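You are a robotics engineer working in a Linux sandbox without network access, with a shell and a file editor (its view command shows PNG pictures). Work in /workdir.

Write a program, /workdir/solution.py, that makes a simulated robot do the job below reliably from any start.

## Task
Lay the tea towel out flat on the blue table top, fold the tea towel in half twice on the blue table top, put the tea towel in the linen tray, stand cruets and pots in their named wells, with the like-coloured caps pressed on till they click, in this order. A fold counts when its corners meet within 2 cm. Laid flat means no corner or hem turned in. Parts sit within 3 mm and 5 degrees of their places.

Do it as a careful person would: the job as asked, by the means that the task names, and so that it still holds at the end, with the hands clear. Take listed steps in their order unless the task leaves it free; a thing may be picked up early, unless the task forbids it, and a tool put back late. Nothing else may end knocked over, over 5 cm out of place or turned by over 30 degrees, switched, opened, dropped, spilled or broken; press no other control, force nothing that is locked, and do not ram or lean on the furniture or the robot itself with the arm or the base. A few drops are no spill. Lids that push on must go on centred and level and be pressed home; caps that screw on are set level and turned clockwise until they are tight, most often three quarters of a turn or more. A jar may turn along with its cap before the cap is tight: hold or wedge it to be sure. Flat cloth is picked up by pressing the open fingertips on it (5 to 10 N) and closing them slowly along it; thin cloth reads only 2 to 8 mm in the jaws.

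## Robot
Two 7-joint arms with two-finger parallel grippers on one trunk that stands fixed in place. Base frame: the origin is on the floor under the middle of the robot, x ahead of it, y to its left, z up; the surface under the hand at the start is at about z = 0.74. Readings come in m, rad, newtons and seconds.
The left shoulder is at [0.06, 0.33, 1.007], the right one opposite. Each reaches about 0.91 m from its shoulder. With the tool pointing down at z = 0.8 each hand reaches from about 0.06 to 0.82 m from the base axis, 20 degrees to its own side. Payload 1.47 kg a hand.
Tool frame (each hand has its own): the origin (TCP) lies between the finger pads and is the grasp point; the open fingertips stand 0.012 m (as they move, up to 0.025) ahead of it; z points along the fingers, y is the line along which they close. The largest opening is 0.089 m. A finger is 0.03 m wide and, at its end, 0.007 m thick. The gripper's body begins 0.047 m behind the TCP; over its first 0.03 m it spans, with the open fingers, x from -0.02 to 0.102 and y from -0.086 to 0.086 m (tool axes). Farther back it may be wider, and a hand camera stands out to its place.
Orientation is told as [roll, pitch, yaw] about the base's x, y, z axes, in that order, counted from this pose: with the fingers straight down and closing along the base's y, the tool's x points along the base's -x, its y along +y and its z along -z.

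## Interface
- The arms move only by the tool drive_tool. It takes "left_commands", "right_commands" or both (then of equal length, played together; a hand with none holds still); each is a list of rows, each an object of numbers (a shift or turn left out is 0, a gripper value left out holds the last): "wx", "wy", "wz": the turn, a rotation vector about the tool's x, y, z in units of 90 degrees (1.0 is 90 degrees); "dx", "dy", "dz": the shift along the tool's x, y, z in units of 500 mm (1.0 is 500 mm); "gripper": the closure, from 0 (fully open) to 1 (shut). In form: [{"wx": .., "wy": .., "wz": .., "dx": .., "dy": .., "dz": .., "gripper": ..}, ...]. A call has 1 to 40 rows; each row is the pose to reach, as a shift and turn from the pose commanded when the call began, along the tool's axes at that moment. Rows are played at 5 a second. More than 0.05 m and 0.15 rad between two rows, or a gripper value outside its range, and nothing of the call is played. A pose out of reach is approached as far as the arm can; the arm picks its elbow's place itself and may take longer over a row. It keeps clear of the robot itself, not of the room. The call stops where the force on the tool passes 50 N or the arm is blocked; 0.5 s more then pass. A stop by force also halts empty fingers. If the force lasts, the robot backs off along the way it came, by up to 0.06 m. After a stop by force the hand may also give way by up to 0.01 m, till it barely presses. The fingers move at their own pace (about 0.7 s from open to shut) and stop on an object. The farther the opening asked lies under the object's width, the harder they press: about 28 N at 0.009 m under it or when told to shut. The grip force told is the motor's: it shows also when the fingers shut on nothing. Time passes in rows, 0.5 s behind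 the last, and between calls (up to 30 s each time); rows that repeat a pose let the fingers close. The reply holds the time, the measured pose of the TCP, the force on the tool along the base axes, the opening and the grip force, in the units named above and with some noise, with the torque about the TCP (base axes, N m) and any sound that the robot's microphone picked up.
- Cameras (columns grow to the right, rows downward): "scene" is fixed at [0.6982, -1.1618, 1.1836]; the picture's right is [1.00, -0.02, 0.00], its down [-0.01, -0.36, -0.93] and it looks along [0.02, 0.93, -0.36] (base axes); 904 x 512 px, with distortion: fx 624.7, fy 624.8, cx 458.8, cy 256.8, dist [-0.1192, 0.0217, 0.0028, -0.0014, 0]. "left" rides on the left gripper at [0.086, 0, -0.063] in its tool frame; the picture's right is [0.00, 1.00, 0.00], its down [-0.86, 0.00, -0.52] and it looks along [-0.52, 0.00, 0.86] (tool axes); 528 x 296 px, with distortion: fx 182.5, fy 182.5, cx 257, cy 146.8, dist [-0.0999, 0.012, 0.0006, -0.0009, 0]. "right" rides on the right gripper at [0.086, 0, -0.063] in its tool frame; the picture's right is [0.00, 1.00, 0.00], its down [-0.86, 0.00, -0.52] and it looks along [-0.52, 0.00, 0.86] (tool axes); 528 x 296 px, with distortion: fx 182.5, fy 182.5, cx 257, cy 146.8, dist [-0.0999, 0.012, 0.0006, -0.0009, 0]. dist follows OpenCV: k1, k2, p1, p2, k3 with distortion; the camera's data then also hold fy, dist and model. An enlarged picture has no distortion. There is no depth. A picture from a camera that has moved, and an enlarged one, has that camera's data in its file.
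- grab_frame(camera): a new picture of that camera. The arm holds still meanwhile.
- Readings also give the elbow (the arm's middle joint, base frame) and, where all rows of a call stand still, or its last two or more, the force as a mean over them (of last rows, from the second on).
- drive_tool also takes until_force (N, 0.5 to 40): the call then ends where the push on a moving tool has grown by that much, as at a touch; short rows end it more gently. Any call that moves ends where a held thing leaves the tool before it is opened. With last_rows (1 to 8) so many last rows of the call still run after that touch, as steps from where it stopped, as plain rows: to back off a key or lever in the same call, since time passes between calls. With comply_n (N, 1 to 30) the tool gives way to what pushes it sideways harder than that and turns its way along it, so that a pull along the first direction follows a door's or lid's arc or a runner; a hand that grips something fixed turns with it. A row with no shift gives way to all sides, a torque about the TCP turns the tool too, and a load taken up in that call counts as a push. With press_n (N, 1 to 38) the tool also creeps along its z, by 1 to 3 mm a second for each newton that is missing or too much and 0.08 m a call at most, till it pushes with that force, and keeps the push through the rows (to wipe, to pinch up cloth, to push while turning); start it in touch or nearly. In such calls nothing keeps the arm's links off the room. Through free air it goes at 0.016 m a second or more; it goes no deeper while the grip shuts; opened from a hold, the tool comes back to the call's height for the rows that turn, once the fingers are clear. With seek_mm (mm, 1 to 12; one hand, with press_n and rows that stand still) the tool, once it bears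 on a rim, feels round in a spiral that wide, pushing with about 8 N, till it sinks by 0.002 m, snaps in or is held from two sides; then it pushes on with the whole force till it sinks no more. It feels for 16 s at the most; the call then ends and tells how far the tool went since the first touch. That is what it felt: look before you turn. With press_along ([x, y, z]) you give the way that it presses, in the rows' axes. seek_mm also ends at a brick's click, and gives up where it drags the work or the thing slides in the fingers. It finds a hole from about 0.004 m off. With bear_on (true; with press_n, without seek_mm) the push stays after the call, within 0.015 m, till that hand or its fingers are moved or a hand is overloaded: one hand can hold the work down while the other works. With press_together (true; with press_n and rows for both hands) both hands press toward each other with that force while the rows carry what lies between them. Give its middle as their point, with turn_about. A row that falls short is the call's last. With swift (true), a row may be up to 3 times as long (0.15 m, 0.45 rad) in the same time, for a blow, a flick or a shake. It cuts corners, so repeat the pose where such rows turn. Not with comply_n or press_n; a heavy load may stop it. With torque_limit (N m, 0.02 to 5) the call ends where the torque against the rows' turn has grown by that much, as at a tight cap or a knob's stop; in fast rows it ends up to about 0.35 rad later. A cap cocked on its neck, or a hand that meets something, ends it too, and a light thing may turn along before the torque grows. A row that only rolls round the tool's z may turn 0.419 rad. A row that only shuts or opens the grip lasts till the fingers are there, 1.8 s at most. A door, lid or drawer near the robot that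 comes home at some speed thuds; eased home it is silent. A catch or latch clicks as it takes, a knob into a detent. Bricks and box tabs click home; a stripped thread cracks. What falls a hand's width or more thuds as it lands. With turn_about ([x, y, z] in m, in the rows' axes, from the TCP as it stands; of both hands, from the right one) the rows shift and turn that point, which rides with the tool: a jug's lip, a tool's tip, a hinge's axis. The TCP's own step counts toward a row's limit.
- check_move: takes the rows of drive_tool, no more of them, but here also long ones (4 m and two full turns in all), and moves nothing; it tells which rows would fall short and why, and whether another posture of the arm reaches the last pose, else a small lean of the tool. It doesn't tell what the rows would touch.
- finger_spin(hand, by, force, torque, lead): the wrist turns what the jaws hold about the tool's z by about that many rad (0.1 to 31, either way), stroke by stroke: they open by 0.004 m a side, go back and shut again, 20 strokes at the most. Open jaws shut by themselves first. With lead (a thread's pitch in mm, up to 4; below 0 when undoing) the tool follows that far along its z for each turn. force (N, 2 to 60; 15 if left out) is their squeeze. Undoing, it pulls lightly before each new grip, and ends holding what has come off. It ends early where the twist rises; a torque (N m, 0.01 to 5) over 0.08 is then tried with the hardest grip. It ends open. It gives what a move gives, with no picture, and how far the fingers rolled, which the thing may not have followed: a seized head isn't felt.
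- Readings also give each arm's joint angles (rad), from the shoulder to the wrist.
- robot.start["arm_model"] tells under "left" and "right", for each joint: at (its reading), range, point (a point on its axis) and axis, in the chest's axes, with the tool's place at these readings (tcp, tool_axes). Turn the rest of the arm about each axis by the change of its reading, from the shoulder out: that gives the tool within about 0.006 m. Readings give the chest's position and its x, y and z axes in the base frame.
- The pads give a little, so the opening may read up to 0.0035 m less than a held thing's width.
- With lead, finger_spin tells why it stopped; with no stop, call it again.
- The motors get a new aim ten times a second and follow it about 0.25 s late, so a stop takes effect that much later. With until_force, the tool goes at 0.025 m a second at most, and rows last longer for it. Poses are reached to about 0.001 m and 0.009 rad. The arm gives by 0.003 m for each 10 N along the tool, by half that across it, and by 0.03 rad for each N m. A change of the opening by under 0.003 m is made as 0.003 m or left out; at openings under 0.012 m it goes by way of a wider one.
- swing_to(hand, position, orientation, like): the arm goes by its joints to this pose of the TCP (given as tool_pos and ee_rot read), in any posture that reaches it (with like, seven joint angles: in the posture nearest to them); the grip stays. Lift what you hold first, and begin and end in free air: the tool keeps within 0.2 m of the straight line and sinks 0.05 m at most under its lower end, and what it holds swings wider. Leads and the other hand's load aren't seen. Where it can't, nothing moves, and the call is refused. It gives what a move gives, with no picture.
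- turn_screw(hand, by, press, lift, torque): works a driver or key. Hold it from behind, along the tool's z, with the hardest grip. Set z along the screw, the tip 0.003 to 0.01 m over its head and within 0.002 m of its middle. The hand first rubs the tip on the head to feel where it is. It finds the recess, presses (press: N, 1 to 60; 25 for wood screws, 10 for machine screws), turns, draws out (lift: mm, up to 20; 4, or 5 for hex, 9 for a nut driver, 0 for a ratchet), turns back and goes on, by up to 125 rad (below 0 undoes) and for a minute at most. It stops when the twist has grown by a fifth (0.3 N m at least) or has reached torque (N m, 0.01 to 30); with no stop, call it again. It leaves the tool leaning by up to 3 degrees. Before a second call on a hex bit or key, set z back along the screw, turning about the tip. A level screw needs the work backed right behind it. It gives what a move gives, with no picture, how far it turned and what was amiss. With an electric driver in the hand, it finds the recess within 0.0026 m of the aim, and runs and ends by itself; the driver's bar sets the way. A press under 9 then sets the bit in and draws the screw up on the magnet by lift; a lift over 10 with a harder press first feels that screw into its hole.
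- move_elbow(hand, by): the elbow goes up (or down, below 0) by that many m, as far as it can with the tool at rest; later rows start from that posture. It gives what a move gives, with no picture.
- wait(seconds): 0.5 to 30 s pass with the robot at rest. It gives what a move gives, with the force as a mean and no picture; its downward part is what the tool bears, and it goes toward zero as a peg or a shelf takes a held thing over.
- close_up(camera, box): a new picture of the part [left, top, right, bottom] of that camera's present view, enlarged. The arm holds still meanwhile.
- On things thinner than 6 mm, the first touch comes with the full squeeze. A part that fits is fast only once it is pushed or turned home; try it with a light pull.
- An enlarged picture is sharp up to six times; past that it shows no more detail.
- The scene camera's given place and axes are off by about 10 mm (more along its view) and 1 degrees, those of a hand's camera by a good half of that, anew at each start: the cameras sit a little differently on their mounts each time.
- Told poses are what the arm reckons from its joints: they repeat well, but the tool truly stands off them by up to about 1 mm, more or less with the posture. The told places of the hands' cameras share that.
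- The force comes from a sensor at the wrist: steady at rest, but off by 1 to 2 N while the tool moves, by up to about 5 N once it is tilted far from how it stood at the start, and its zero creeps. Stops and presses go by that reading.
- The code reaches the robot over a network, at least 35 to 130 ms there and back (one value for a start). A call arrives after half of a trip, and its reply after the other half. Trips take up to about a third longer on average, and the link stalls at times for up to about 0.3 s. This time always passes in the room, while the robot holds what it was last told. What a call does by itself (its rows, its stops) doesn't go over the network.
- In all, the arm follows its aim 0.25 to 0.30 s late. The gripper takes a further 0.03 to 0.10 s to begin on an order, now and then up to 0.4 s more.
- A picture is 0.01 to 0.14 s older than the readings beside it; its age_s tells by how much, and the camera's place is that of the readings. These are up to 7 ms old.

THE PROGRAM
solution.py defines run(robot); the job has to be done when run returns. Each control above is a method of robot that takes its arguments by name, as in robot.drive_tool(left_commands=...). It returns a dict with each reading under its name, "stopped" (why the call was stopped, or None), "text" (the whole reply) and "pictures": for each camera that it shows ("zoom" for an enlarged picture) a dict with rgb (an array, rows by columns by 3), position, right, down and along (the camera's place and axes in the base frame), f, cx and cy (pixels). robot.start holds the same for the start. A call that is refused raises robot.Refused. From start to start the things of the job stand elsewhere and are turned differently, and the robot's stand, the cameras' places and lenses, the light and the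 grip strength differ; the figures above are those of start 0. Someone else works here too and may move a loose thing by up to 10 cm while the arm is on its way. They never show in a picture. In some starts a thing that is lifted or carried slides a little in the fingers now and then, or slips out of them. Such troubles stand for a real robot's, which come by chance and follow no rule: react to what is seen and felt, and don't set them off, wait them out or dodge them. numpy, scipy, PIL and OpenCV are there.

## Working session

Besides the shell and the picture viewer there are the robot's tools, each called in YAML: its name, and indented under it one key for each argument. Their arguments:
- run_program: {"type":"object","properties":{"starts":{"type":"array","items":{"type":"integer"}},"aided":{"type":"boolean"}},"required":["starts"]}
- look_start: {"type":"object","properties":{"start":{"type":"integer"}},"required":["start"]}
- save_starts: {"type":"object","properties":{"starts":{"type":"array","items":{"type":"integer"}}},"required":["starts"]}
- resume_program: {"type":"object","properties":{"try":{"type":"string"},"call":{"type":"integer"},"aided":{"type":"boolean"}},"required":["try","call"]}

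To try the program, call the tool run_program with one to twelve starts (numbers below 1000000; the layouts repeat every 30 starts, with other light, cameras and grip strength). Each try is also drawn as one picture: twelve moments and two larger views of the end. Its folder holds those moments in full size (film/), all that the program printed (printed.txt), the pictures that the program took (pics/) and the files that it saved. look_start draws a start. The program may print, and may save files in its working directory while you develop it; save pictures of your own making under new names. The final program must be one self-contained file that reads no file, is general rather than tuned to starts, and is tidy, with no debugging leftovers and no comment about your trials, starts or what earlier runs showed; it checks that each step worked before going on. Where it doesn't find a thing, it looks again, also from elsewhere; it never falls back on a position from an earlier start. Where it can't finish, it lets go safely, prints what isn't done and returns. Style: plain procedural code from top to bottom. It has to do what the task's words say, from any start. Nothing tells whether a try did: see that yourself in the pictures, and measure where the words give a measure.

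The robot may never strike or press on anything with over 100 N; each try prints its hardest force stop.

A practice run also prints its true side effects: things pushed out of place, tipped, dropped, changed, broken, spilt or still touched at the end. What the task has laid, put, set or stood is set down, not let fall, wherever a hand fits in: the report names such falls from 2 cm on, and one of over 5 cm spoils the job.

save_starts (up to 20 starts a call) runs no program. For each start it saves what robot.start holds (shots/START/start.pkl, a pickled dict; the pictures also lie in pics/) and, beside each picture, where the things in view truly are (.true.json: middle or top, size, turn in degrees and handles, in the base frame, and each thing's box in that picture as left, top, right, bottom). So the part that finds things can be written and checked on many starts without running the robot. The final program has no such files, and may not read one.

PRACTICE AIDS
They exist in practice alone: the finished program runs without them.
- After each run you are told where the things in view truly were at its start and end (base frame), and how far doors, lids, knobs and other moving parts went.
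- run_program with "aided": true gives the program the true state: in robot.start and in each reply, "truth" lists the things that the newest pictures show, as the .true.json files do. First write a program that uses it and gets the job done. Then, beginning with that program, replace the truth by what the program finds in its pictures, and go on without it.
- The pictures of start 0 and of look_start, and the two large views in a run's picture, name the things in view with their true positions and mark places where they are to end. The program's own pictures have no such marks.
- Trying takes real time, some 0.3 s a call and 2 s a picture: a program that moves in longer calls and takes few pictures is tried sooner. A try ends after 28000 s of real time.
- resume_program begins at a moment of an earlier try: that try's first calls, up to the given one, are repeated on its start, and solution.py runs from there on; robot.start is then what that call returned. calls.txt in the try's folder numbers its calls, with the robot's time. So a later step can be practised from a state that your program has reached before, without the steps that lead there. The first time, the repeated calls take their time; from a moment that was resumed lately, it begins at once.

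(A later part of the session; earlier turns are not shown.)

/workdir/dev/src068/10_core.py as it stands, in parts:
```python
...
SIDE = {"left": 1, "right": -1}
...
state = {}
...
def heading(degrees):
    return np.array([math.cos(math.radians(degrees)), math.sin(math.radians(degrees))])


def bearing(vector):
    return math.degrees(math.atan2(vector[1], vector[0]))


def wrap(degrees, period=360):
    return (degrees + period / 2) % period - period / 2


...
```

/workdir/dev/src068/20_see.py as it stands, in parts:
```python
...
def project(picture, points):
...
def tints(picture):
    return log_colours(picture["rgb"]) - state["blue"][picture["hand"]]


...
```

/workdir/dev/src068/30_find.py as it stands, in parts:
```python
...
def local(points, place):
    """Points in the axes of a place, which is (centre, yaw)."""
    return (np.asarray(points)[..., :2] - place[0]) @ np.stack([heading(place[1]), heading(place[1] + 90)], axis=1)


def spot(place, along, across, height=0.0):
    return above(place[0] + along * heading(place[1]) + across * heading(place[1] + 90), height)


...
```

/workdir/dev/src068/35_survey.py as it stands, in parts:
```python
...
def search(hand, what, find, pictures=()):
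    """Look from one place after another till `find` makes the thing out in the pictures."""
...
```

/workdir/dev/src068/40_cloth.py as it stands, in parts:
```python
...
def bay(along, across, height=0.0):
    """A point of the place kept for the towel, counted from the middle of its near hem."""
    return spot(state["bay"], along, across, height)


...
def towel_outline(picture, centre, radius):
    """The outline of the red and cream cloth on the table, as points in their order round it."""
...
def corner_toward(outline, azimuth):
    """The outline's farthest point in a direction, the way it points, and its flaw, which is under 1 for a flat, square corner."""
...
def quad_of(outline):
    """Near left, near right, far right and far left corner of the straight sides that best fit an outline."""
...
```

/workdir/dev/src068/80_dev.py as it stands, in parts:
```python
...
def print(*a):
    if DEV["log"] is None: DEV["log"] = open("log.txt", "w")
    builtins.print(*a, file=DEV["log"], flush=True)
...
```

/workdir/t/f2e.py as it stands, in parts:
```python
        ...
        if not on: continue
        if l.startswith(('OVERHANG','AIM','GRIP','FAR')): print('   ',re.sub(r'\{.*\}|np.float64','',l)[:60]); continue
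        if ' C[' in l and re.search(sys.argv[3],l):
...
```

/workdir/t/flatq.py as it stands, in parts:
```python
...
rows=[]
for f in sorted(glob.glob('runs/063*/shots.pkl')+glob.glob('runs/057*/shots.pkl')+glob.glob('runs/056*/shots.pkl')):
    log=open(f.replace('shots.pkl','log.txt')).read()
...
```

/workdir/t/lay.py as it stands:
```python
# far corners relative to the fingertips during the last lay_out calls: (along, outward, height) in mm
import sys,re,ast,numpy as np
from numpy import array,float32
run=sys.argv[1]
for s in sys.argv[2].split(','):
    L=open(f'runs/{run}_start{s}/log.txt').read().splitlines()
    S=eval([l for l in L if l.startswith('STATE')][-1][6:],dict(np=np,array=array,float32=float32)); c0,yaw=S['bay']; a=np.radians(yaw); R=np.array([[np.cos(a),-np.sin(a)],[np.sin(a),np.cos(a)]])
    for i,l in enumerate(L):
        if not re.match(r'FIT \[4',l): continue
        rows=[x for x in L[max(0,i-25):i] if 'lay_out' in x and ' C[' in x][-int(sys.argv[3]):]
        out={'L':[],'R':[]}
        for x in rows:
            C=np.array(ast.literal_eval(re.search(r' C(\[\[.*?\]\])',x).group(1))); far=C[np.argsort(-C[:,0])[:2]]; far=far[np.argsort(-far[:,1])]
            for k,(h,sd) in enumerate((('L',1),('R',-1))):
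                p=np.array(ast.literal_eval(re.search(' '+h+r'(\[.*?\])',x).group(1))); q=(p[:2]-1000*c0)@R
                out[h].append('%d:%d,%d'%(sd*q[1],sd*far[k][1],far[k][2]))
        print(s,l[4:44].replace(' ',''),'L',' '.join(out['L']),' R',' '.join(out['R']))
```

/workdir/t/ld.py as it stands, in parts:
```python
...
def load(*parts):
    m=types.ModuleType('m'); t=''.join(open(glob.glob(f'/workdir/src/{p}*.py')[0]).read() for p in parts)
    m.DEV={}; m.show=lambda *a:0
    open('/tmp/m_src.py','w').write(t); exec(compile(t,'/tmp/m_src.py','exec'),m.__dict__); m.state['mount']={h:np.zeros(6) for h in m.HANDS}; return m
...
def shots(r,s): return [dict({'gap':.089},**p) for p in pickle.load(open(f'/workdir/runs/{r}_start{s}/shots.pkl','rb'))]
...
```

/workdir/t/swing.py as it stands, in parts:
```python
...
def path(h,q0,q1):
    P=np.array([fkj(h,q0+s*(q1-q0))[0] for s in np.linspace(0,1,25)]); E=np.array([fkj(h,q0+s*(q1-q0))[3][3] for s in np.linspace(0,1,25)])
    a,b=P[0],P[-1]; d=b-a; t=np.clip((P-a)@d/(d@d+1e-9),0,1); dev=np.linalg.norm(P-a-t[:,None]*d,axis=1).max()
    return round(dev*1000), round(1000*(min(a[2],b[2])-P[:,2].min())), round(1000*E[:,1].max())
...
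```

View /workdir/v.png

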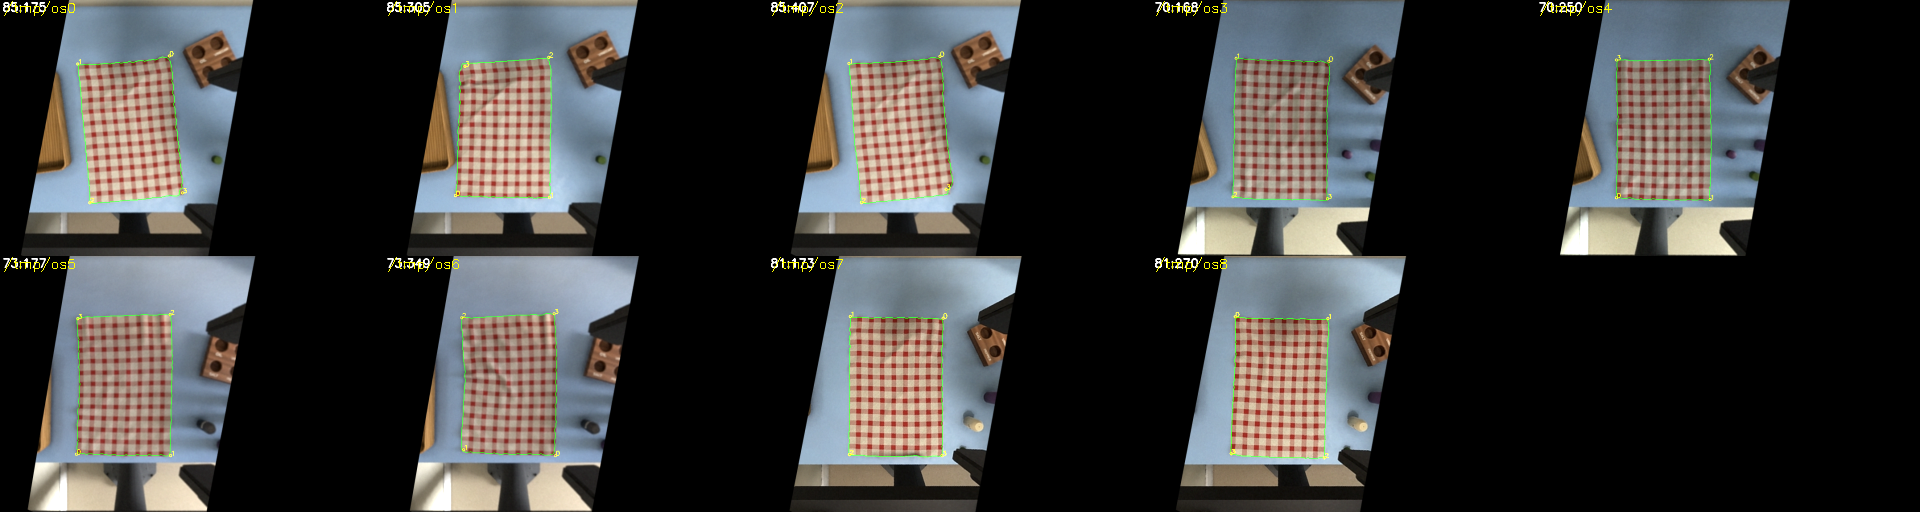

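```bash
cd /workdir; cat t/ld.py; cat > t/crop.py <<'EOF'
import sys,pickle,numpy as np,cv2,re
sys.path.insert(0,'t')
from ld import load
m=load('10','20','30','35','40'); m.print=lambda *a:0
ims=[]
for spec in sys.argv[1:]:
    run,s,k=spec.split(':'); d=f'runs/{run}_start{s}'
    for p in pickle.load(open(d+'/shots.pkl','rb')):
        if p.get('tag')!='top': continue
        t=next(t for t in p['truth'] if t['name']=='tea towel')
        if t['lies_open']<0.8: continue
        m.state.update(mount=p['mount'])
        c=np.array(t['own_corners'][int(k)]); u=m.project(p,c).astype(int)
        im=cv2.copyMakeBorder(p['rgb'][...,::-1].copy(),80,80,80,80,0)[u[1]+30:u[1]+130,u[0]+30:u[0]+130]
        im=cv2.resize(im,None,fx=3.8,fy=3.8,interpolation=cv2.INTER_CUBIC); cv2.circle(im,(190,190),3,(0,255,0),1)
        cv2.putText(im,'%s n%d z%d'%(s,p['n'],1000*(c[2]-.74)),(4,20),0,.7,(0,255,255),2); ims.append(im)
cv2.imwrite('v.png',np.hstack(ims))
EOF
python3 t/crop.py 068:85:3 063:68:0; grep -E "^(span|STAGE|The towel|LOOK)|set_gap<pinch|set_gap<take_lowest|let_go<take|unpinch" runs/068_start85/log.txt | cut -c1-190 | sed -E 's/ F\[[^]]*\]//g' | head -48
```

```text
# load the sources as a module without touching solution.py
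import glob,types,pickle,sys,numpy as np
sys.path.insert(0,'/workdir')
from lay import truth
def load(*parts):
    m=types.ModuleType('m'); t=''.join(open(glob.glob(f'/workdir/src/{p}*.py')[0]).read() for p in parts)
    m.DEV={}; m.show=lambda *a:0
    open('/tmp/m_src.py','w').write(t); exec(compile(t,'/tmp/m_src.py','exec'),m.__dict__); m.state['mount']={h:np.zeros(6) for h in m.HANDS}; return m
SETS=[('009',s) for s in (0,3,4,5,7,8,10,12,17,24,26,29)]+[('011',s) for s in range(12)]
def shots(r,s): return [dict({'gap':.089},**p) for p in pickle.load(open(f'/workdir/runs/{r}_start{s}/shots.pkl','rb'))]
def mounts():
    return pickle.load(open('/workdir/t/mounts.pkl','rb'))
np.set_printoptions(precision=1,suppress=True,linewidth=200)
STAGE flatten
71 set_gap<pinch t107/203 R[390,-100,768] g1.7/12 C[[300,-74,1],[230,-14,1],[55,-146,1],[65,-135,2]] o0.22
The towel is not done: stopped in row 28 (right hand): the held thing left the tool; the commanded pose is now the measured one.
STAGE flatten
87 set_gap<pinch t143/308 L[481,-24,770] g6.4/16 C[[139,-37,5],[181,-153,1],[307,-338,1],[176,-151,1]] o0.24
102 set_gap<take_lowest_corner t172/437 R[590,79,1020] g2.0/25 C[[185,67,563],[198,66,379],[270,52,265],[198,11,298]] o0.09
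span 0.3655908698225144 [0.0064, 0.0017]
120 set_gap<take_lowest_corner t202/554 L[478,-16,1032] g2.5/25 C[[149,-48,290],[200,-113,363],[180,-140,780],[208,-83,555]] o0.08
span 0.5788215776728508 [0.002, 0.0017]
134 set_gap<pinch t237/657 L[515,158,767] g2.5/25 C[[338,100,50],[176,132,1],[310,-90,41],[212,-115,1]] o0.35
148 set_gap<take_lowest_corner t263/769 R[523,21,1036] g1.1/24 C[[202,87,529],[207,66,756],[128,94,371],[197,-21,294]] o0.10
span 0.5497063157246183 [0.0025, 0.0011]
161 set_gap<pinch t299/931 R[526,167,768] g2.8/10 C[[245,141,1],[95,278,93],[178,-113,1],[115,-193,5]] o0.43
span 0.22290528049600414 [0.0025, 0.002]
166 unpinch<lay_out t315/1013 L[754,138,770] g2.5/26 R[766,-78,799] g2.0/8 C[[465,-141,50],[463,102,1],[-3,145,1],[8,-168,10]] o0.92
167 unpinch<lay_out t317/1023 R[762,-38,772] g2.0/8 C[[465,-95,32],[463,102,1],[-3,145,1],[9,-168,10]] o0.90
169 unpinch<lay_out t321/1044 L[752,184,766] g43.7/0 R[767,-82,768] g43.1/0 C[[470,-158,1],[465,154,1],[-3,145,1],[8,-168,11]] o0.98
171 rise<unpinch t324/1050 L[749,185,964] g43.7/0 R[765,-85,963] g43.7/0 C[[471,-155,2],[466,153,1],[-3,145,1],[8,-168,11]] o0.98
LOOK [[471, -155], [466, 153], [-3, 145], [8, -168]] 0.98
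The towel is not done: a corner of the towel is turned in.
STAGE flatten
188 set_gap<pinch t362/1139 R[422,-117,767] g2.8/12 C[[456,-166,2],[458,141,1],[-14,131,1],[43,-169,13]] o0.94
203 set_gap<take_lowest_corner t391/1276 L[562,-36,1032] g1.1/25 C[[126,-121,373],[234,-53,289],[211,-71,486],[160,-134,685]] o0.13
span 0.4918700195538738 [0.0011, 0.0028]
221 set_gap<take_lowest_corner t426/1462 R[502,17,1005] g1.1/25 C[[218,40,528],[166,78,799],[153,165,360],[177,-24,277]] o0.11
span 0.6137582145082756 [0.0011, 0.0011]
234 set_gap<pinch t458/1623 L[511,143,767] g2.8/25 R[542,-77,767] g2.5/25 C[[173,122,1],[379,121,47],[188,-121,1],[327,-91,32]] o0.35
span 0.5228586631284879 [0.0025, 0.0025]
256 set_gap<take_lowest_corner t503/1933 L[538,-104,1029] g2.5/25 C[[204,-140,275],[149,-139,369],[192,-134,758],[228,-153,556]] o0.08
span 0.5557109873027974 [0.0025, 0.0025]
278 set_gap<take_lowest_corner t548/2116 L[538,-88,1032] g2.0/25 C[[205,-117,271],[177,-131,368],[199,-134,759],[215,-130,551]] o0.08
span 0.5516040286538183 [0.002, 0.0025]
291 set_gap<pinch t580/2233 L[518,-91,767] g2.5/25 C[[125,221,25],[162,107,3],[91,-280,95],[191,-130,1]] o0.42
span 0.2101385574736287 [0.0025, 0.0025]
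296 unpinch<lay_out t596/2309 L[755,131,772] g2.8/25 R[766,-72,799] g2.5/24 C[[27,205,4],[-5,-110,1],[464,-127,27],[454,85,7]] o0.90
297 unpinch<lay_out t598/2318 R[761,-32,772] g2.5/25 C[[26,205,4],[-4,-110,1],[460,-97,9],[453,85,7]] o0.87
299 unpinch<lay_out t602/2340 L[752,178,767] g44.0/0 R[766,-77,768] g43.7/0 C[[25,205,4],[-3,-110,1],[463,-146,1],[451,151,2]] o0.95
301 rise<unpinch t605/2347 L[750,178,964] g44.0/0 R[765,-79,962] g43.7/0 C[[25,205,4],[-3,-110,1],[467,-140,1],[457,142,11]] o0.95
LOOK [[25, 205], [-3, -110], [467, -140], [457, 142]] 0.95
The towel is not done: the towel does not lie flat.
STAGE flatten
319 set_gap<pinch t641/2418 L[420,198,767] g2.5/25 C[[46,209,4],[-6,-103,1],[458,-132,1],[458,144,10]] o0.94
334 set_gap<take_lowest_corner t668/2535 R[562,44,1036] g2.5/25 C[[203,66,653],[174,29,470],[240,27,296],[168,68,381]] o0.08
span 0.4918917640120368 [0.0025, 0.0025]
352 set_gap<take_lowest_corner t701/2680 L[514,-40,1029] g2.0/25 C[[183,-89,275],[209,-103,363],[183,-124,783],[210,-99,582]] o0.07
span 0.5857664575536728 [0.002, 0.0025]
366 set_gap<pinch t739/2851 L[478,127,767] g2.5/25 C[[354,111,38],[136,103,1],[370,-112,19],[207,-112,2]] o0.38
380 set_gap<take_lowest_corner t762/2950 R[517,60,1052] g2.0/25 C[[228,101,528],[209,64,758],[222,19,382],[195,21,311]] o0.10
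```

View /workdir/v.png

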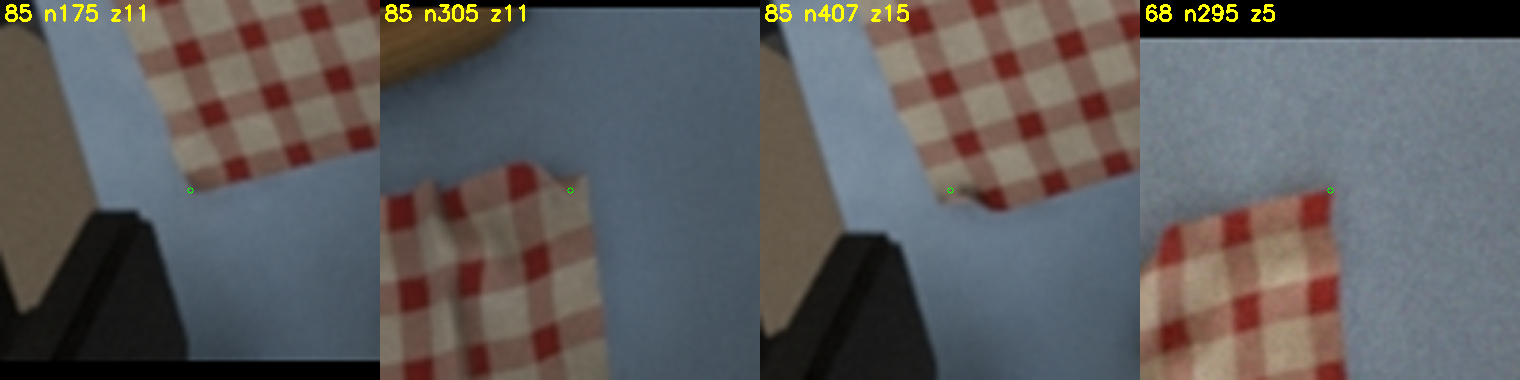

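```bash
cd /workdir; sed -i "s#glob.glob('runs/063\*/shots.pkl')+glob.glob('runs/057\*/shots.pkl')+glob.glob('runs/056\*/shots.pkl')#sum((glob.glob(f'runs/{r}*/shots.pkl') for r in sys.argv[1:]),[])#" t/flatq.py; python3 t/flatq.py 068
```

```text
068_start81 270 gaps [11 11  7  8] dev 11 quad [6 4 2 1] flaw [1.  0.6 0.4 0.6] true [6 3 3 5] z [1 3 3 4] 0.98
068_start83 205 gaps [10  7 11  7] dev 8 quad [2 5 6 4] flaw [0.4 0.9 0.9 0.7] true [5 2 3 6] z [1 2 1 1] 1.0
068_start71 184 gaps [12  6 10 11] dev 9 quad [3 3 5 3] flaw [0.7 0.7 0.9 0.7] true [1 6 5 1] z [1 4 1 1] 0.98
068_start72 220 gaps [12 12 12 10] dev 10 quad [5 5 3 5] flaw [0.6 0.6 1.  0.6] true [4 7 5 6] z [1 1 1 1] 0.98
068_start82 227 gaps [ 9 11  8 12] dev 11 quad [3 6 3 3] flaw [1.1 0.8 0.7 0.6] true [ 5 10  9  3] z [3 1 1 1] 0.98
068_start70 168 gaps [11  4 12  7] dev 10 quad [5 1 4 4] flaw [0.5 0.7 1.4 0.8] true [4 5 4 3] z [1 6 3 1] 0.99
068_start82 420 gaps [ 9 12  5 12] dev 10 quad [4 5 3 2] flaw [1.  0.9 0.6 1.1] true [ 5 11 10  4] z [1 1 1 3] 0.98
068_start73 177 gaps [11  9  8 13] dev 12 quad [5 5 9 1] flaw [0.9 1.1 0.7 0.9] true [4 1 8 6] z [1 1 1 6] 0.98
068_start84 125 gaps [13  7 10 10] dev 12 quad [2 6 6 1] flaw [0.5 0.9 1.1 0.6] true [1 7 6 5] z [1 2 1 1] 0.99
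068_start81 173 gaps [11  9 13  9] dev 11 quad [5 4 5 3] flaw [0.5 0.7 0.9 0.7] true [4 3 4 3] z [1 3 1 1] 0.95
068_start70 250 gaps [13  6  7  6] dev 10 quad [6 4 5 2] flaw [1.1 0.7 0.7 0.8] true [3 2 5 3] z [1 2 3 2] 0.99
068_start80 166 gaps [12  9 13  8] dev 11 quad [4 4 4 3] flaw [0.7 1.  1.  0.6] true [5 4 8 8] z [1 1 1 1] 0.99
068_start76 153 gaps [14  7  9  8] dev 12 quad [2 9 1 2] flaw [0.6 0.4 1.3 1.3] true [1 6 2 3] z [1 1 5 1] 0.98
068_start73 349 gaps [15 12  8 12] dev 15 quad [3 9 7 1] flaw [1.  1.  1.2 0.7] true [8 2 6 4] z [12  3  1  1] 0.98
068_start79 200 gaps [14 14 14 17] dev 17 quad [ 3  6 10  1] flaw [1.2 0.9 1.1 1. ] true [3 4 4 8] z [4 2 1 5] 0.96
068_start85 175 gaps [10 18 13  6] dev 15 quad [ 4 14  5  0] flaw [0.4 1.7 1.4 0.9] true [3 6 9 5] z [ 1 11  2  1] 0.98
068_start85 407 gaps [12 22 13  9] dev 17 quad [ 7 16  2  3] flaw [0.7 3.1 1.3 0.6] true [ 4 25  7  3] z [ 1 15  1  1] 0.98
068_start85 305 gaps [15 13 11 25] dev 18 quad [ 4  4 10  5] flaw [1.  0.7 0.9 1.4] true [ 2  1  8 18] z [ 4  1  1 11] 0.95
```

```bash
cd /workdir; cat src/20_see.py | sed -n 1,103p | grep -A16 -E "^def (flatten|tints|enlargement)"; cat > t/mid.py <<'EOF'
import sys,glob,pickle,numpy as np,re
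sys.path.insert(0,'t')
from ld import load
from scipy import ndimage
m=load('10','20','30','35','40'); m.print=lambda *a:0; m.mismatch=lambda:0
def C(l): return np.array(eval(re.search(r' C(\[\[.*\]\])',l).group(1)))
def phase(p,place,across):
    al=np.arange(-0.04,0.04,0.001); ac=across+np.arange(-0.02,0.02,0.002)
    pts=np.array([[m.spot(place,a,c,0.001) for c in ac] for a in al]).reshape(-1,3)
    u=m.project(p,pts); T=m.tints(p)
    r=ndimage.map_coordinates(T[...,0],u[:,::-1].T,order=1).reshape(len(al),-1).mean(1)
    z=(r-r.mean())@np.exp(2j*np.pi*al/0.04)
    centre=np.angle(z)/2/np.pi*0.04
    return m.wrap(centre+0.01,0.02), abs(z)/len(al)
for run in sys.argv[1:]:
  for d in sorted(glob.glob(f'runs/{run}_start*')):
    L=open(d+'/log.txt').read().split('\n')
    st=re.search(r"^STATE (.*)",'\n'.join(L),re.M)
    if not st or not glob.glob(d+'/shots.pkl'): continue
    m.state.update(eval(st.group(1),{'array':lambda x,dtype=None:np.array(x),'np':np,'float32':np.float32}))
    shots=[p for p in pickle.load(open(d+'/shots.pkl','rb')) if p.get('tag')=='top']
    for i,l in enumerate(L):
        if not l.startswith('STAGE fold1'): continue
        fl=next(x for x in L[i:] if 'fly<pinch' in x); n=int(fl.split()[0])
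        p=[p for p in shots if p['n']<n][-1]
        m.state.update(blue=p['blue'],bay=p['bay'],table=p['table'],mount=p['mount'])
        o=m.towel_outline(p,m.bay(0.24,0),0.43); yaw=p['bay'][1]
        left,right=[np.mean([m.corner_toward(o,yaw+a*m.SIDE[h])[0] for a in (45,135)],axis=0) for h in m.HANDS]
        place=(left+right)/2+0.001*m.heading(yaw), m.bearing(left-right)-90
        ph=[phase(p,place,s*0.1235) for s in (1,-1)]
        c0=C(fl); tr=next((x for x in L[i:] if 'trail<fold_by_middle' in x),None)
        if tr is None or ' C[' not in tr: continue
        c1=C(tr); c2=C(next(x for x in L[i:] if 'set_gap<pinch' in x))
        out=[]; mv=[]
        for s in (1,-1):
            ks=[k for k in np.argsort(-s*c0[:,1])[:2]]; ks.sort(key=lambda k:c0[k,0])
            out.append(int(c1[ks[1],2]-c1[ks[0],2])); mv.append(int((c2[ks[0],0]-c0[ks[0],0])+(c2[ks[1],0]-c0[ks[1],0])))
        t=next(t for t in p['truth'] if t['name']=='tea towel'); tc=np.array(t['own_corners'])
        te=m.local(tc,place); tm=[round(1000*te[np.argsort(-s*te[:,1])[:2],0].mean(),1) for s in (1,-1)]
        mt=next(x for x in L[i:] if x.startswith('MATCH'))
        print(d[5:8],d[14:],'pattern L%5.1f R%5.1f'%(1000*ph[0][0],1000*ph[1][0]),'amp %.2f'%ph[0][1],'truecorner',tm,'drawn',mv,'far-near z',out,mt[6:].replace(', ',','))
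EOF
python3 t/mid.py 063 068 057 | sed 's/np.float64//g'
```

```text
def enlargement(hand, points):
    """A picture of just the part of the hand camera's view that holds these points."""
    position, axes = pose_of(hand)
    pitch = math.radians(CAMERA_PITCH)
    lens = dict(state["lens"][hand], hand=hand, position=position + axes @ CAMERA_IN_TOOL, right=axes[:, 1],
                down=axes @ [-math.cos(pitch), 0, -math.sin(pitch)], along=axes @ [-math.sin(pitch), 0, math.cos(pitch)])
    pixels = project(lens, np.asarray(points))
    size = np.array(lens["rgb"].shape[1::-1])
    low = np.clip(pixels.min(axis=0), 0, size - 40)
    high = np.clip(pixels.max(axis=0), low + 40, size)
    box = [int(value) for value in (*low, *high)]
    return dict(state["robot"].close_up(camera=hand, box=box)["pictures"]["zoom"], hand=hand, gap=gap_of(hand))


def ring(centre, radius, height=0.0):
    return np.array([above(centre[:2] + radius * way, height) for way in CIRCLE])

--
def tints(picture):
    return log_colours(picture["rgb"]) - state["blue"][picture["hand"]]


def sample(picture, image, points):
    """An image's values at points in space, and which of them are in view and not behind the fingers."""
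    pixels = project(picture, points).astype(np.float32)
    seen = np.all((pixels >= 1) & (pixels <= np.array(image.shape[1::-1]) - 2), axis=-1)
    sideways, down = np.moveaxis((pixels - [picture["cx"], picture["cy"]]) / picture["f"], -1, 0)
    seen &= (down < 0.21) | ((down < 0.65) & (np.abs(sideways) < 4 * picture["gap"] - 0.02))
    flat = np.resize(pixels, (pixels[..., 0].size // 1000 + 1, 1000, 2))
    values = cv2.remap(image, flat, None, cv2.INTER_LINEAR).reshape(-1, *image.shape[2:])
    return values[:seen.size].reshape(*seen.shape, *image.shape[2:]), seen


def flatten(picture, image, centre, radius, cell, height=0.0):
    """Resample an image on a level square grid; gives the values, where they are in view, and the grid's points."""
    steps = np.arange(radius, -radius, -cell)
    grid = np.stack(np.meshgrid(centre[0] + steps, centre[1] + steps, [TABLE_Z + height], indexing="ij"), axis=-1)[:, :, 0]
    return (*sample(picture, image, grid), grid[..., :2])


def disc(radius):
    return cv2.getStructuringElement(cv2.MORPH_ELLIPSE, (2 * radius + 1, 2 * radius + 1))


def tidy(mask, radius):
    """The mask without specks, threads and pinholes."""
    mask = cv2.morphologyEx(mask.astype(np.uint8), cv2.MORPH_CLOSE, disc(1))
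    return cv2.morphologyEx(mask, cv2.MORPH_OPEN, disc(radius)) > 0


063 60 pattern L  2.6 R  4.4 amp 0.11 truecorner [(-1.9), (3.2)] drawn [4, 7] far-near z [0, 0] [[2,0],[2,2]] max 318
063 61 pattern L  5.9 R -1.4 amp 0.11 truecorner [(-1.5), (-0.6)] drawn [17, 5] far-near z [1, 0] [[1,1],[-2,2]] max 317
063 62 pattern L  0.9 R -1.1 amp 0.11 truecorner [(2.5), (2.3)] drawn [7, 3] far-near z [0, 1] [[-1,-1],[-2,-4]] max 318
063 63 pattern L  2.5 R  5.8 amp 0.11 truecorner [(0.4), (5.6)] drawn [4, 16] far-near z [2, -34] [[-30,26],[6,26]] max 343
063 64 pattern L -1.2 R -1.7 amp 0.11 truecorner [(-2.3), (-1.4)] drawn [8, 7] far-near z [1, 2] [[-3,-3],[-3,-1]] max 318
063 65 pattern L  1.9 R  5.5 amp 0.10 truecorner [(-1.0), (1.1)] drawn [4, 4] far-near z [-1, -3] [[1,-3],[2,1]] max 319
063 66 pattern L -2.2 R -2.2 amp 0.11 truecorner [(0.8), (-1.8)] drawn [6, 7] far-near z [-1, 0] [[0,1],[0,1]] max 318
063 67 pattern L -5.4 R -0.7 amp 0.11 truecorner [(-0.0), (-0.7)] drawn [5, 7] far-near z [-2, 0] [[0,8],[-3,9]] max 322
063 68 pattern L  6.0 R  3.2 amp 0.11 truecorner [(4.3), (-1.0)] drawn [20, 5] far-near z [-12, 0] [[-16,17],[1,1]] max 316
063 69 pattern L  3.0 R  3.5 amp 0.12 truecorner [(0.3), (2.9)] drawn [2, 7] far-near z [2, -2] [[-1,4],[4,7]] max 321
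063 78 pattern L  1.4 R  3.6 amp 0.11 truecorner [(1.3), (-0.5)] drawn [0, 5] far-near z [1, -1] [[0,-2],[3,0]] max 318
063 78 pattern L  4.5 R  0.1 amp 0.11 truecorner [(3.5), (-2.8)] drawn [-3, 2] far-near z [16, 2] [[16,13],[0,11]] max 327
068 70 pattern L  1.1 R  7.0 amp 0.11 truecorner [(-0.3), (4.3)] drawn [2, 13] far-near z [4, -33] [[-27,23],[5,24]] max 341
068 70 pattern L -3.7 R -0.9 amp 0.10 truecorner [(-2.6), (1.3)] drawn [-5, 6] far-near z [19, -1] [[-17,-9],[-2,-8]] max 326
068 71 pattern L  3.6 R  4.4 amp 0.12 truecorner [(-1.5), (1.6)] drawn [5, 9] far-near z [0, 1] [[2,-1],[2,2]] max 319
068 72 pattern L  0.3 R  2.9 amp 0.12 truecorner [(-1.3), (1.4)] drawn [4, 9] far-near z [-28, 0] [[4,-10],[-9,-10]] max 326
068 73 pattern L -6.0 R -3.8 amp 0.10 truecorner [(-5.0), (-3.3)] drawn [-8, 7] far-near z [35, -6] [[-35,-18],[1,-17]] max 332
068 73 pattern L  1.4 R -4.7 amp 0.08 truecorner [(0.2), (-3.5)] drawn [9, 7] far-near z [-10, 0] [[-2,1],[7,-7]] max 316
068 76 pattern L  3.7 R  2.6 amp 0.11 truecorner [(0.0), (0.7)] drawn [6, 5] far-near z [0, -2] [[3,13],[-2,7]] max 325
068 79 pattern L  5.1 R -1.0 amp 0.11 truecorner [(0.5), (-2.3)] drawn [17, 6] far-near z [1, -1] [[-1,-2],[1,0]] max 317
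068 80 pattern L  1.6 R  4.9 amp 0.11 truecorner [(1.0), (2.4)] drawn [3, 6] far-near z [0, 0] [[2,-2],[1,1]] max 318
068 81 pattern L  3.1 R  5.1 amp 0.12 truecorner [(0.2), (1.1)] drawn [7, 22] far-near z [5, -31] [[-30,20],[6,24]] max 335
068 81 pattern L  2.4 R  1.2 amp 0.13 truecorner [(-0.2), (-0.4)] drawn [9, 4] far-near z [-8, -1] [[-3,5],[1,1]] max 318
068 82 pattern L -0.6 R -1.4 amp 0.11 truecorner [(-2.8), (5.0)] drawn [8, 3] far-near z [3, 1] [[-3,-1],[-4,0]] max 317
068 82 pattern L -1.1 R -2.7 amp 0.11 truecorner [(-2.8), (5.5)] drawn [8, 2] far-near z [2, -1] [[0,1],[-2,0]] max 316
068 83 pattern L  1.3 R  5.0 amp 0.10 truecorner [(-1.2), (-0.9)] drawn [4, 9] far-near z [1, 2] [[4,-2],[4,-1]] max 319
068 84 pattern L  2.8 R  1.9 amp 0.10 truecorner [(-1.0), (3.4)] drawn [2, 1] far-near z [1, 0] [[1,1],[8,2]] max 319
057 12 pattern L  2.6 R  1.8 amp 0.11 truecorner [(3.7), (-1.1)] drawn [10, 0] far-near z [-34, 3] [[4,-25],[-32,-23]] max 339
057 12 pattern L  2.1 R  2.5 amp 0.12 truecorner [(3.7), (-1.4)] drawn [8, 9] far-near z [-35, 1] [[-28,-9],[0,-15]] max 328
057 14 pattern L -4.3 R -4.5 amp 0.11 truecorner [(-3.0), (-2.8)] drawn [3, 4] far-near z [0, 4] [[-5,2],[-3,0]] max 317
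057 14 pattern L -3.1 R -1.9 amp 0.11 truecorner [(-1.2), (-1.7)] drawn [9, 2] far-near z [-1, 1] [[2,15],[-10,17]] max 332
057 15 pattern L  0.8 R  5.0 amp 0.11 truecorner [(0.2), (2.7)] drawn [1, 7] far-near z [-2, 2] [[3,-2],[-1,0]] max 318
057 15 pattern L -4.0 R -1.3 amp 0.11 truecorner [(-1.9), (0.2)] drawn [4, 6] far-near z [0, 2] [[-1,0],[-2,2]] max 316
057 16 pattern L  0.1 R  1.7 amp 0.12 truecorner [(-2.3), (-2.0)] drawn [6, 4] far-near z [-3, 2] [[-2,9],[3,8]] max 324
057 16 pattern L -3.4 R -2.5 amp 0.12 truecorner [(-3.5), (-1.5)] drawn [11, 0] far-near z [3, -2] [[-3,8],[-5,12]] max 325
057 17 pattern L  2.2 R  2.5 amp 0.11 truecorner [(0.3), (2.0)] drawn [2, 6] far-near z [-1, 0] [[0,1],[0,6]] max 319
057 19 pattern L  4.7 R  4.2 amp 0.12 truecorner [(0.2), (2.5)] drawn [2, 2] far-near z [1, 1] [[1,-1],[1,3]] max 319
057 19 pattern L  2.5 R  3.5 amp 0.11 truecorner [(-1.5), (1.2)] drawn [0, 2] far-near z [1, 3] [[2,-2],[1,0]] max 317
057 20 pattern L  3.4 R  1.4 amp 0.10 truecorner [(-0.2), (1.5)] drawn [4, 3] far-near z [1, -3] [[0,2],[2,3]] max 320
057 26 pattern L  1.7 R  3.0 amp 0.10 truecorner [(-1.2), (-1.6)] drawn [3, 7] far-near z [-1, 3] [[1,-1],[2,0]] max 318
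057 26 pattern L -3.1 R -0.4 amp 0.10 truecorner [(-2.0), (-0.8)] drawn [3, 11] far-near z [1, 2] [[-1,-10],[-2,-7]] max 325
```

```bash
cd /workdir; python3 - <<'EOF'
t=open('t/mid.py').read()
t=t.replace("return m.wrap(centre+0.01,0.02), abs(z)/len(al)","return centre, abs(z)/len(al)")
t=t[:t.index("        print(d[5:8]")]+'''        trs=[C(x) for x in L[i:i+20] if 'trail<fold_by_middle' in x and ' C[' in x]
        lat=[]
        for c in trs:
            row=[]
            for s in (1,-1):
                ks=[k for k in np.argsort(-s*c0[:,1])[:2]]; ks.sort(key=lambda k:c0[k,0]); row.append(int(c[ks[1],1]-c[ks[0],1]))
            lat.append(row)
        q=m.quad_of(o); sh=m.wrap(m.bearing(q[2]+q[3]-q[0]-q[1])-place[1])
        print(d[5:8],d[14:],'c L%5.1f R%5.1f'%(1000*ph[0][0],1000*ph[1][0]),'c-true %5.1f %5.1f'%(1000*ph[0][0]-tm[0],1000*ph[1][0]-tm[1]),'z',out,'bay %4.1f towel %4.1f shear %4.1f'%(yaw,place[1],sh),'lat',str(lat).replace(', ',','))
'''
open('t/mid2.py','w').write(t)
EOF
python3 t/mid2.py 063 068 057 | sed 's/np.float64//g'
```

```text
063 60 c L -7.4 R -5.6 c-true  -5.5  -8.8 z [0, 0] bay  4.0 towel  2.1 shear  0.7 lat [[-6,-4],[-6,-2],[2,-1]]
063 61 c L 15.9 R  8.6 c-true  17.4   9.2 z [1, 0] bay  0.0 towel  1.7 shear -1.8 lat [[-1,4],[-1,4],[-2,-1]]
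063 62 c L 10.9 R  8.9 c-true   8.4   6.6 z [0, 1] bay  0.0 towel -0.1 shear -0.7 lat [[6,3],[6,4],[4,1]]
063 63 c L -7.5 R -4.2 c-true  -7.9  -9.8 z [2, -34] bay  0.0 towel -2.2 shear  1.3 lat [[19,17],[18,16],[26,26]]
063 64 c L  8.8 R  8.3 c-true  11.1   9.7 z [1, 2] bay  0.0 towel -1.0 shear -0.6 lat [[1,9],[2,10],[1,3]]
063 65 c L -8.1 R -4.5 c-true  -7.1  -5.6 z [-1, -3] bay  0.0 towel -0.8 shear  1.4 lat [[-4,1],[4,-8],[1,-3]]
063 66 c L  7.8 R  7.8 c-true   7.0   9.6 z [-1, 0] bay  0.0 towel  0.6 shear -0.8 lat [[-4,0],[-1,-1],[0,-2]]
063 67 c L  4.6 R  9.3 c-true   4.6  10.0 z [-2, 0] bay  0.0 towel -0.7 shear -1.7 lat [[-2,-7],[-2,-7],[-8,-9]]
063 68 c L -4.0 R -6.8 c-true  -8.3  -5.8 z [-12, 0] bay  0.0 towel -1.3 shear -1.0 lat [[8,3],[11,4],[18,1]]
063 69 c L -7.0 R -6.5 c-true  -7.3  -9.4 z [2, -2] bay  0.0 towel -1.1 shear  1.3 lat [[0,-1],[1,-3],[7,4]]
063 78 c L -8.6 R -6.4 c-true  -9.9  -5.9 z [1, -1] bay  0.0 towel  0.4 shear  0.8 lat [[1,-5],[2,-1],[0,-2]]
063 78 c L -5.5 R -9.9 c-true  -9.0  -7.1 z [16, 2] bay  0.0 towel  0.7 shear  0.1 lat [[16,10],[18,10],[14,12]]
068 70 c L -8.9 R -3.0 c-true  -8.6  -7.3 z [4, -33] bay  0.0 towel -2.5 shear  1.7 lat [[14,22],[15,18],[24,23]]
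068 70 c L  6.3 R  9.1 c-true   8.9   7.8 z [19, -1] bay  0.0 towel -1.0 shear  1.0 lat [[5,1],[5,5],[8,8]]
068 71 c L -6.4 R -5.6 c-true  -4.9  -7.2 z [0, 1] bay  0.0 towel -1.7 shear  0.7 lat [[-1,-1],[-1,-2],[2,-1]]
068 72 c L -9.7 R -7.1 c-true  -8.4  -8.5 z [-28, 0] bay  0.0 towel -2.0 shear  0.7 lat [[-17,-14],[-17,-13],[-10,-10]]
068 73 c L  4.0 R  6.2 c-true   9.0   9.5 z [35, -6] bay  0.0 towel  0.4 shear -1.1 lat [[13,14],[15,14],[18,17]]
068 73 c L 11.4 R  5.3 c-true  11.2   8.8 z [-10, 0] bay  0.0 towel  0.1 shear -0.1 lat [[7,3],[7,4],[8,-1]]
068 76 c L -6.3 R -7.4 c-true  -6.3  -8.1 z [0, -2] bay  0.0 towel  0.4 shear  1.5 lat [[9,12],[8,13],[12,7]]
068 79 c L 15.1 R  9.0 c-true  14.6  11.3 z [1, -1] bay  0.0 towel  0.7 shear -1.7 lat [[-2,6],[0,7],[0,1]]
068 80 c L -8.4 R -5.1 c-true  -9.4  -7.5 z [0, 0] bay  0.0 towel -1.0 shear  1.2 lat [[-3,-2],[-3,0],[1,-2]]
068 81 c L -6.9 R -4.9 c-true  -7.1  -6.0 z [5, -31] bay  0.0 towel -1.0 shear  0.8 lat [[16,22],[16,19],[24,20]]
068 81 c L -7.6 R -8.8 c-true  -7.4  -8.4 z [-8, -1] bay  0.0 towel -1.8 shear -0.5 lat [[7,5],[8,5],[5,1]]
068 82 c L  9.4 R  8.6 c-true  12.2   3.6 z [3, 1] bay  0.0 towel -3.4 shear -0.4 lat [[-1,4],[1,4],[0,1]]
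068 82 c L  8.9 R  7.3 c-true  11.7   1.8 z [2, -1] bay  0.0 towel -4.2 shear -1.1 lat [[1,6],[2,6],[0,-1]]
068 83 c L -8.7 R -5.0 c-true  -7.5  -4.1 z [1, 2] bay  0.0 towel -1.0 shear  1.1 lat [[-4,-1],[-3,-4],[-1,-2]]
068 84 c L -7.2 R -8.1 c-true  -6.2 -11.5 z [1, 0] bay  0.0 towel -1.8 shear  0.5 lat [[-14,1],[-12,0],[2,1]]
057 12 c L -7.4 R -8.2 c-true -11.1  -7.1 z [-34, 3] bay  0.0 towel -3.4 shear  0.8 lat [[-26,-23],[-25,-20],[-23,-25]]
057 12 c L -7.9 R -7.5 c-true -11.6  -6.1 z [-35, 1] bay  0.0 towel -1.8 shear  2.0 lat [[-3,-9],[-2,-9],[-9,-15]]
057 14 c L  5.7 R  5.5 c-true   8.7   8.3 z [0, 4] bay  0.0 towel  0.1 shear -0.4 lat [[1,8],[2,8],[-1,-2]]
057 14 c L  6.9 R  8.1 c-true   8.1   9.8 z [-1, 1] bay  0.0 towel -0.9 shear -1.6 lat [[-13,-21],[-15,-19],[-15,-17]]
057 15 c L -9.2 R -5.0 c-true  -9.4  -7.7 z [-2, 2] bay  0.0 towel -5.1 shear  1.8 lat [[-4,-2],[-5,0],[0,-2]]
057 15 c L  6.0 R  8.7 c-true   7.9   8.5 z [0, 2] bay  0.0 towel -4.4 shear  1.3 lat [[-2,5],[-2,5],[0,-2]]
057 16 c L -9.9 R -8.3 c-true  -7.6  -6.3 z [-3, 2] bay  0.0 towel -0.4 shear  1.8 lat [[10,15],[9,12],[9,8]]
057 16 c L  6.6 R  7.5 c-true  10.1   9.0 z [3, -2] bay  0.0 towel -0.9 shear -1.5 lat [[-11,-9],[-11,-9],[-8,-12]]
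057 17 c L -7.8 R -7.5 c-true  -8.1  -9.5 z [-1, 0] bay  0.0 towel -4.8 shear  1.8 lat [[2,0],[4,0],[6,1]]
057 19 c L -5.3 R -5.8 c-true  -5.5  -8.3 z [1, 1] bay  4.0 towel  3.1 shear  0.9 lat [[-5,1],[-6,0],[3,-1]]
057 19 c L -7.5 R -6.5 c-true  -6.0  -7.7 z [1, 3] bay  4.0 towel  3.4 shear  0.9 lat [[-5,-4],[-3,-2],[0,-1]]
057 20 c L -6.6 R -8.6 c-true  -6.4 -10.1 z [1, -3] bay  0.0 towel  0.1 shear  1.3 lat [[-4,2],[-5,-12],[3,2]]
057 26 c L -8.3 R -7.0 c-true  -7.1  -5.4 z [-1, 3] bay  0.0 towel  0.7 shear  1.1 lat [[-7,-2],[-5,-1],[0,-1]]
057 26 c L  6.9 R  9.6 c-true   8.9  10.4 z [1, 2] bay  0.0 towel  0.7 shear  1.8 lat [[8,17],[9,15],[8,10]]
```

```bash
cd /workdir; cat > t/shear.py <<'EOF'
import sys,glob,numpy as np,re
def C(l): return np.array(eval(re.search(r' C(\[\[.*\]\])',l).group(1)))
for run in sys.argv[1:]:
  for d in sorted(glob.glob(f'runs/{run}_start*')):
    L=open(d+'/log.txt').read().split('\n'); spans=[]
    for i,l in enumerate(L):
        if l.startswith('span'):
            s=float(l.split()[1])
            if s>0.5:
                c=next(C(x) for x in L[i::-1] if ' C[' in x); spans.append('%s:%d'%('02' if np.linalg.norm(c[0]-c[2])>np.linalg.norm(c[1]-c[3]) else '13',1000*s))
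        if not l.startswith('STAGE fold1'): continue
        c0=C(next(x for x in L[i:] if 'fly<pinch' in x)).astype(float)
        trs=[C(x) for x in L[i:i+20] if 'trail<fold_by_middle' in x and ' C[' in x]
        if len(trs)<3: continue
        def sh(c):
            u=(c[1]-c[0]+c[2]-c[3])[:2]; u=u/np.linalg.norm(u); return [int((c[3]-c[0])[:2]@u),int((c[2]-c[1])[:2]@u)]
        print(d[5:8],d[14:],'flat',sh(c0),'hang',sh(trs[0].astype(float)),'laid',sh(trs[2].astype(float)),'dz',int(trs[0][3,2]-trs[0][0,2]),int(trs[0][2,2]-trs[0][1,2]),' '.join(spans)); spans=[]
EOF
python3 t/shear.py 063 068 057
```

```text
063 60 flat [-4, 1] hang [3, 6] laid [1, -1] dz 0 0 02:556 13:522
063 61 flat [-2, -10] hang [3, -1] laid [0, -2] dz 0 1 02:512 13:517
063 62 flat [3, -1] hang [2, 5] laid [1, 4] dz 1 0 02:530 13:528
063 63 flat [-9, -3] hang [-21, -19] laid [-26, -25] dz 34 -2 02:515 13:561
063 64 flat [5, -3] hang [8, 0] laid [3, 1] dz 2 1 02:509 02:565 13:524
063 65 flat [-4, -1] hang [-1, 3] laid [2, 0] dz 3 1 02:577 13:528
063 66 flat [1, -6] hang [0, -3] laid [-2, 0] dz 0 -1 02:507 02:564 13:519
063 67 flat [14, 8] hang [2, 7] laid [8, 8] dz -2 0 02:508 02:559 13:524 13:560 02:524
063 68 flat [23, 13] hang [8, 3] laid [17, 1] dz 12 0 02:521 02:566
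063 69 flat [-8, -6] hang [0, 0] laid [-4, -6] dz 2 -2 02:540 13:518
063 78 flat [-4, 2] hang [3, -1] laid [1, 0] dz 1 -1 02:508 02:573 13:521
063 78 flat [-5, 6] hang [14, 7] laid [13, 11] dz -16 -2 13:556 02:512
068 70 flat [-8, -3] hang [-23, -14] laid [-23, -23] dz 33 -4 02:530 13:565
068 70 flat [-1, -6] hang [-4, 0] laid [-8, -8] dz 19 -1 02:561 13:525
068 71 flat [-2, 0] hang [0, 0] laid [1, -1] dz -1 0 02:543 13:524
068 72 flat [-5, 2] hang [13, 17] laid [9, 10] dz 0 28 02:556 13:525
068 73 flat [10, 5] hang [-13, -14] laid [-18, -16] dz 35 -6 13:501 13:572 02:529
068 73 flat [9, 10] hang [3, 7] laid [0, 7] dz 0 -10 02:584 13:523
068 76 flat [9, 12] hang [8, 11] laid [11, 7] dz 0 2 13:535 02:527
068 79 flat [1, -5] hang [6, -1] laid [0, 0] dz -1 1 02:563 13:519
068 80 flat [-8, -2] hang [2, 2] laid [2, 0] dz 0 0 02:531 13:516
068 81 flat [-3, -3] hang [-22, -15] laid [-19, -24] dz 31 -5 02:570 13:507
068 81 flat [0, 2] hang [7, 6] laid [4, 1] dz 8 1 02:538 13:560
068 82 flat [0, -10] hang [4, 0] laid [0, 0] dz 1 3 02:509 02:584 13:528
068 82 flat [-5, -15] hang [6, 2] laid [0, 0] dz -1 2 02:582 13:527
068 83 flat [-6, 0] hang [0, 3] laid [1, 0] dz -2 -1 02:592 13:525
068 84 flat [-4, -1] hang [-1, 13] laid [-1, -2] dz 0 -1 02:554 13:526
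057 12 flat [-15, 0] hang [22, 25] laid [24, 23] dz -3 34 02:566 13:524
057 12 flat [10, 18] hang [-2, -7] laid [-9, -14] dz 35 -1 13:588 02:530
057 14 flat [4, -18] hang [8, 1] laid [-2, -1] dz 4 0 02:526 13:527
057 14 flat [21, 0] hang [13, 20] laid [14, 17] dz -1 1 13:602 02:523
057 15 flat [-15, -6] hang [1, 3] laid [2, 0] dz -2 2 02:560 13:521
057 15 flat [-3, -11] hang [1, -5] laid [0, 2] dz 0 2 02:500 02:566 13:525 13:563
057 16 flat [1, 28] hang [9, 14] laid [9, 8] dz 3 -2 13:510 02:517
057 16 flat [21, 6] hang [10, 8] laid [7, 11] dz 3 -2 13:571 02:545
057 17 flat [-25, -8] hang [-1, -2] laid [0, -5] dz 0 1 02:548 13:527
057 19 flat [-14, 0] hang [0, 5] laid [1, -2] dz -1 -1 02:562 13:527
057 19 flat [-16, 1] hang [3, 4] laid [0, 0] dz -3 -1 02:559 13:527
057 20 flat [-17, 0] hang [-1, 4] laid [-1, -3] dz 3 -1 02:502 02:556 13:556
057 26 flat [-12, 0] hang [1, 7] laid [1, 0] dz -3 1 02:522 13:525
057 26 flat [25, 0] hang [16, 7] laid [10, 8] dz 2 1 13:520 02:531
```

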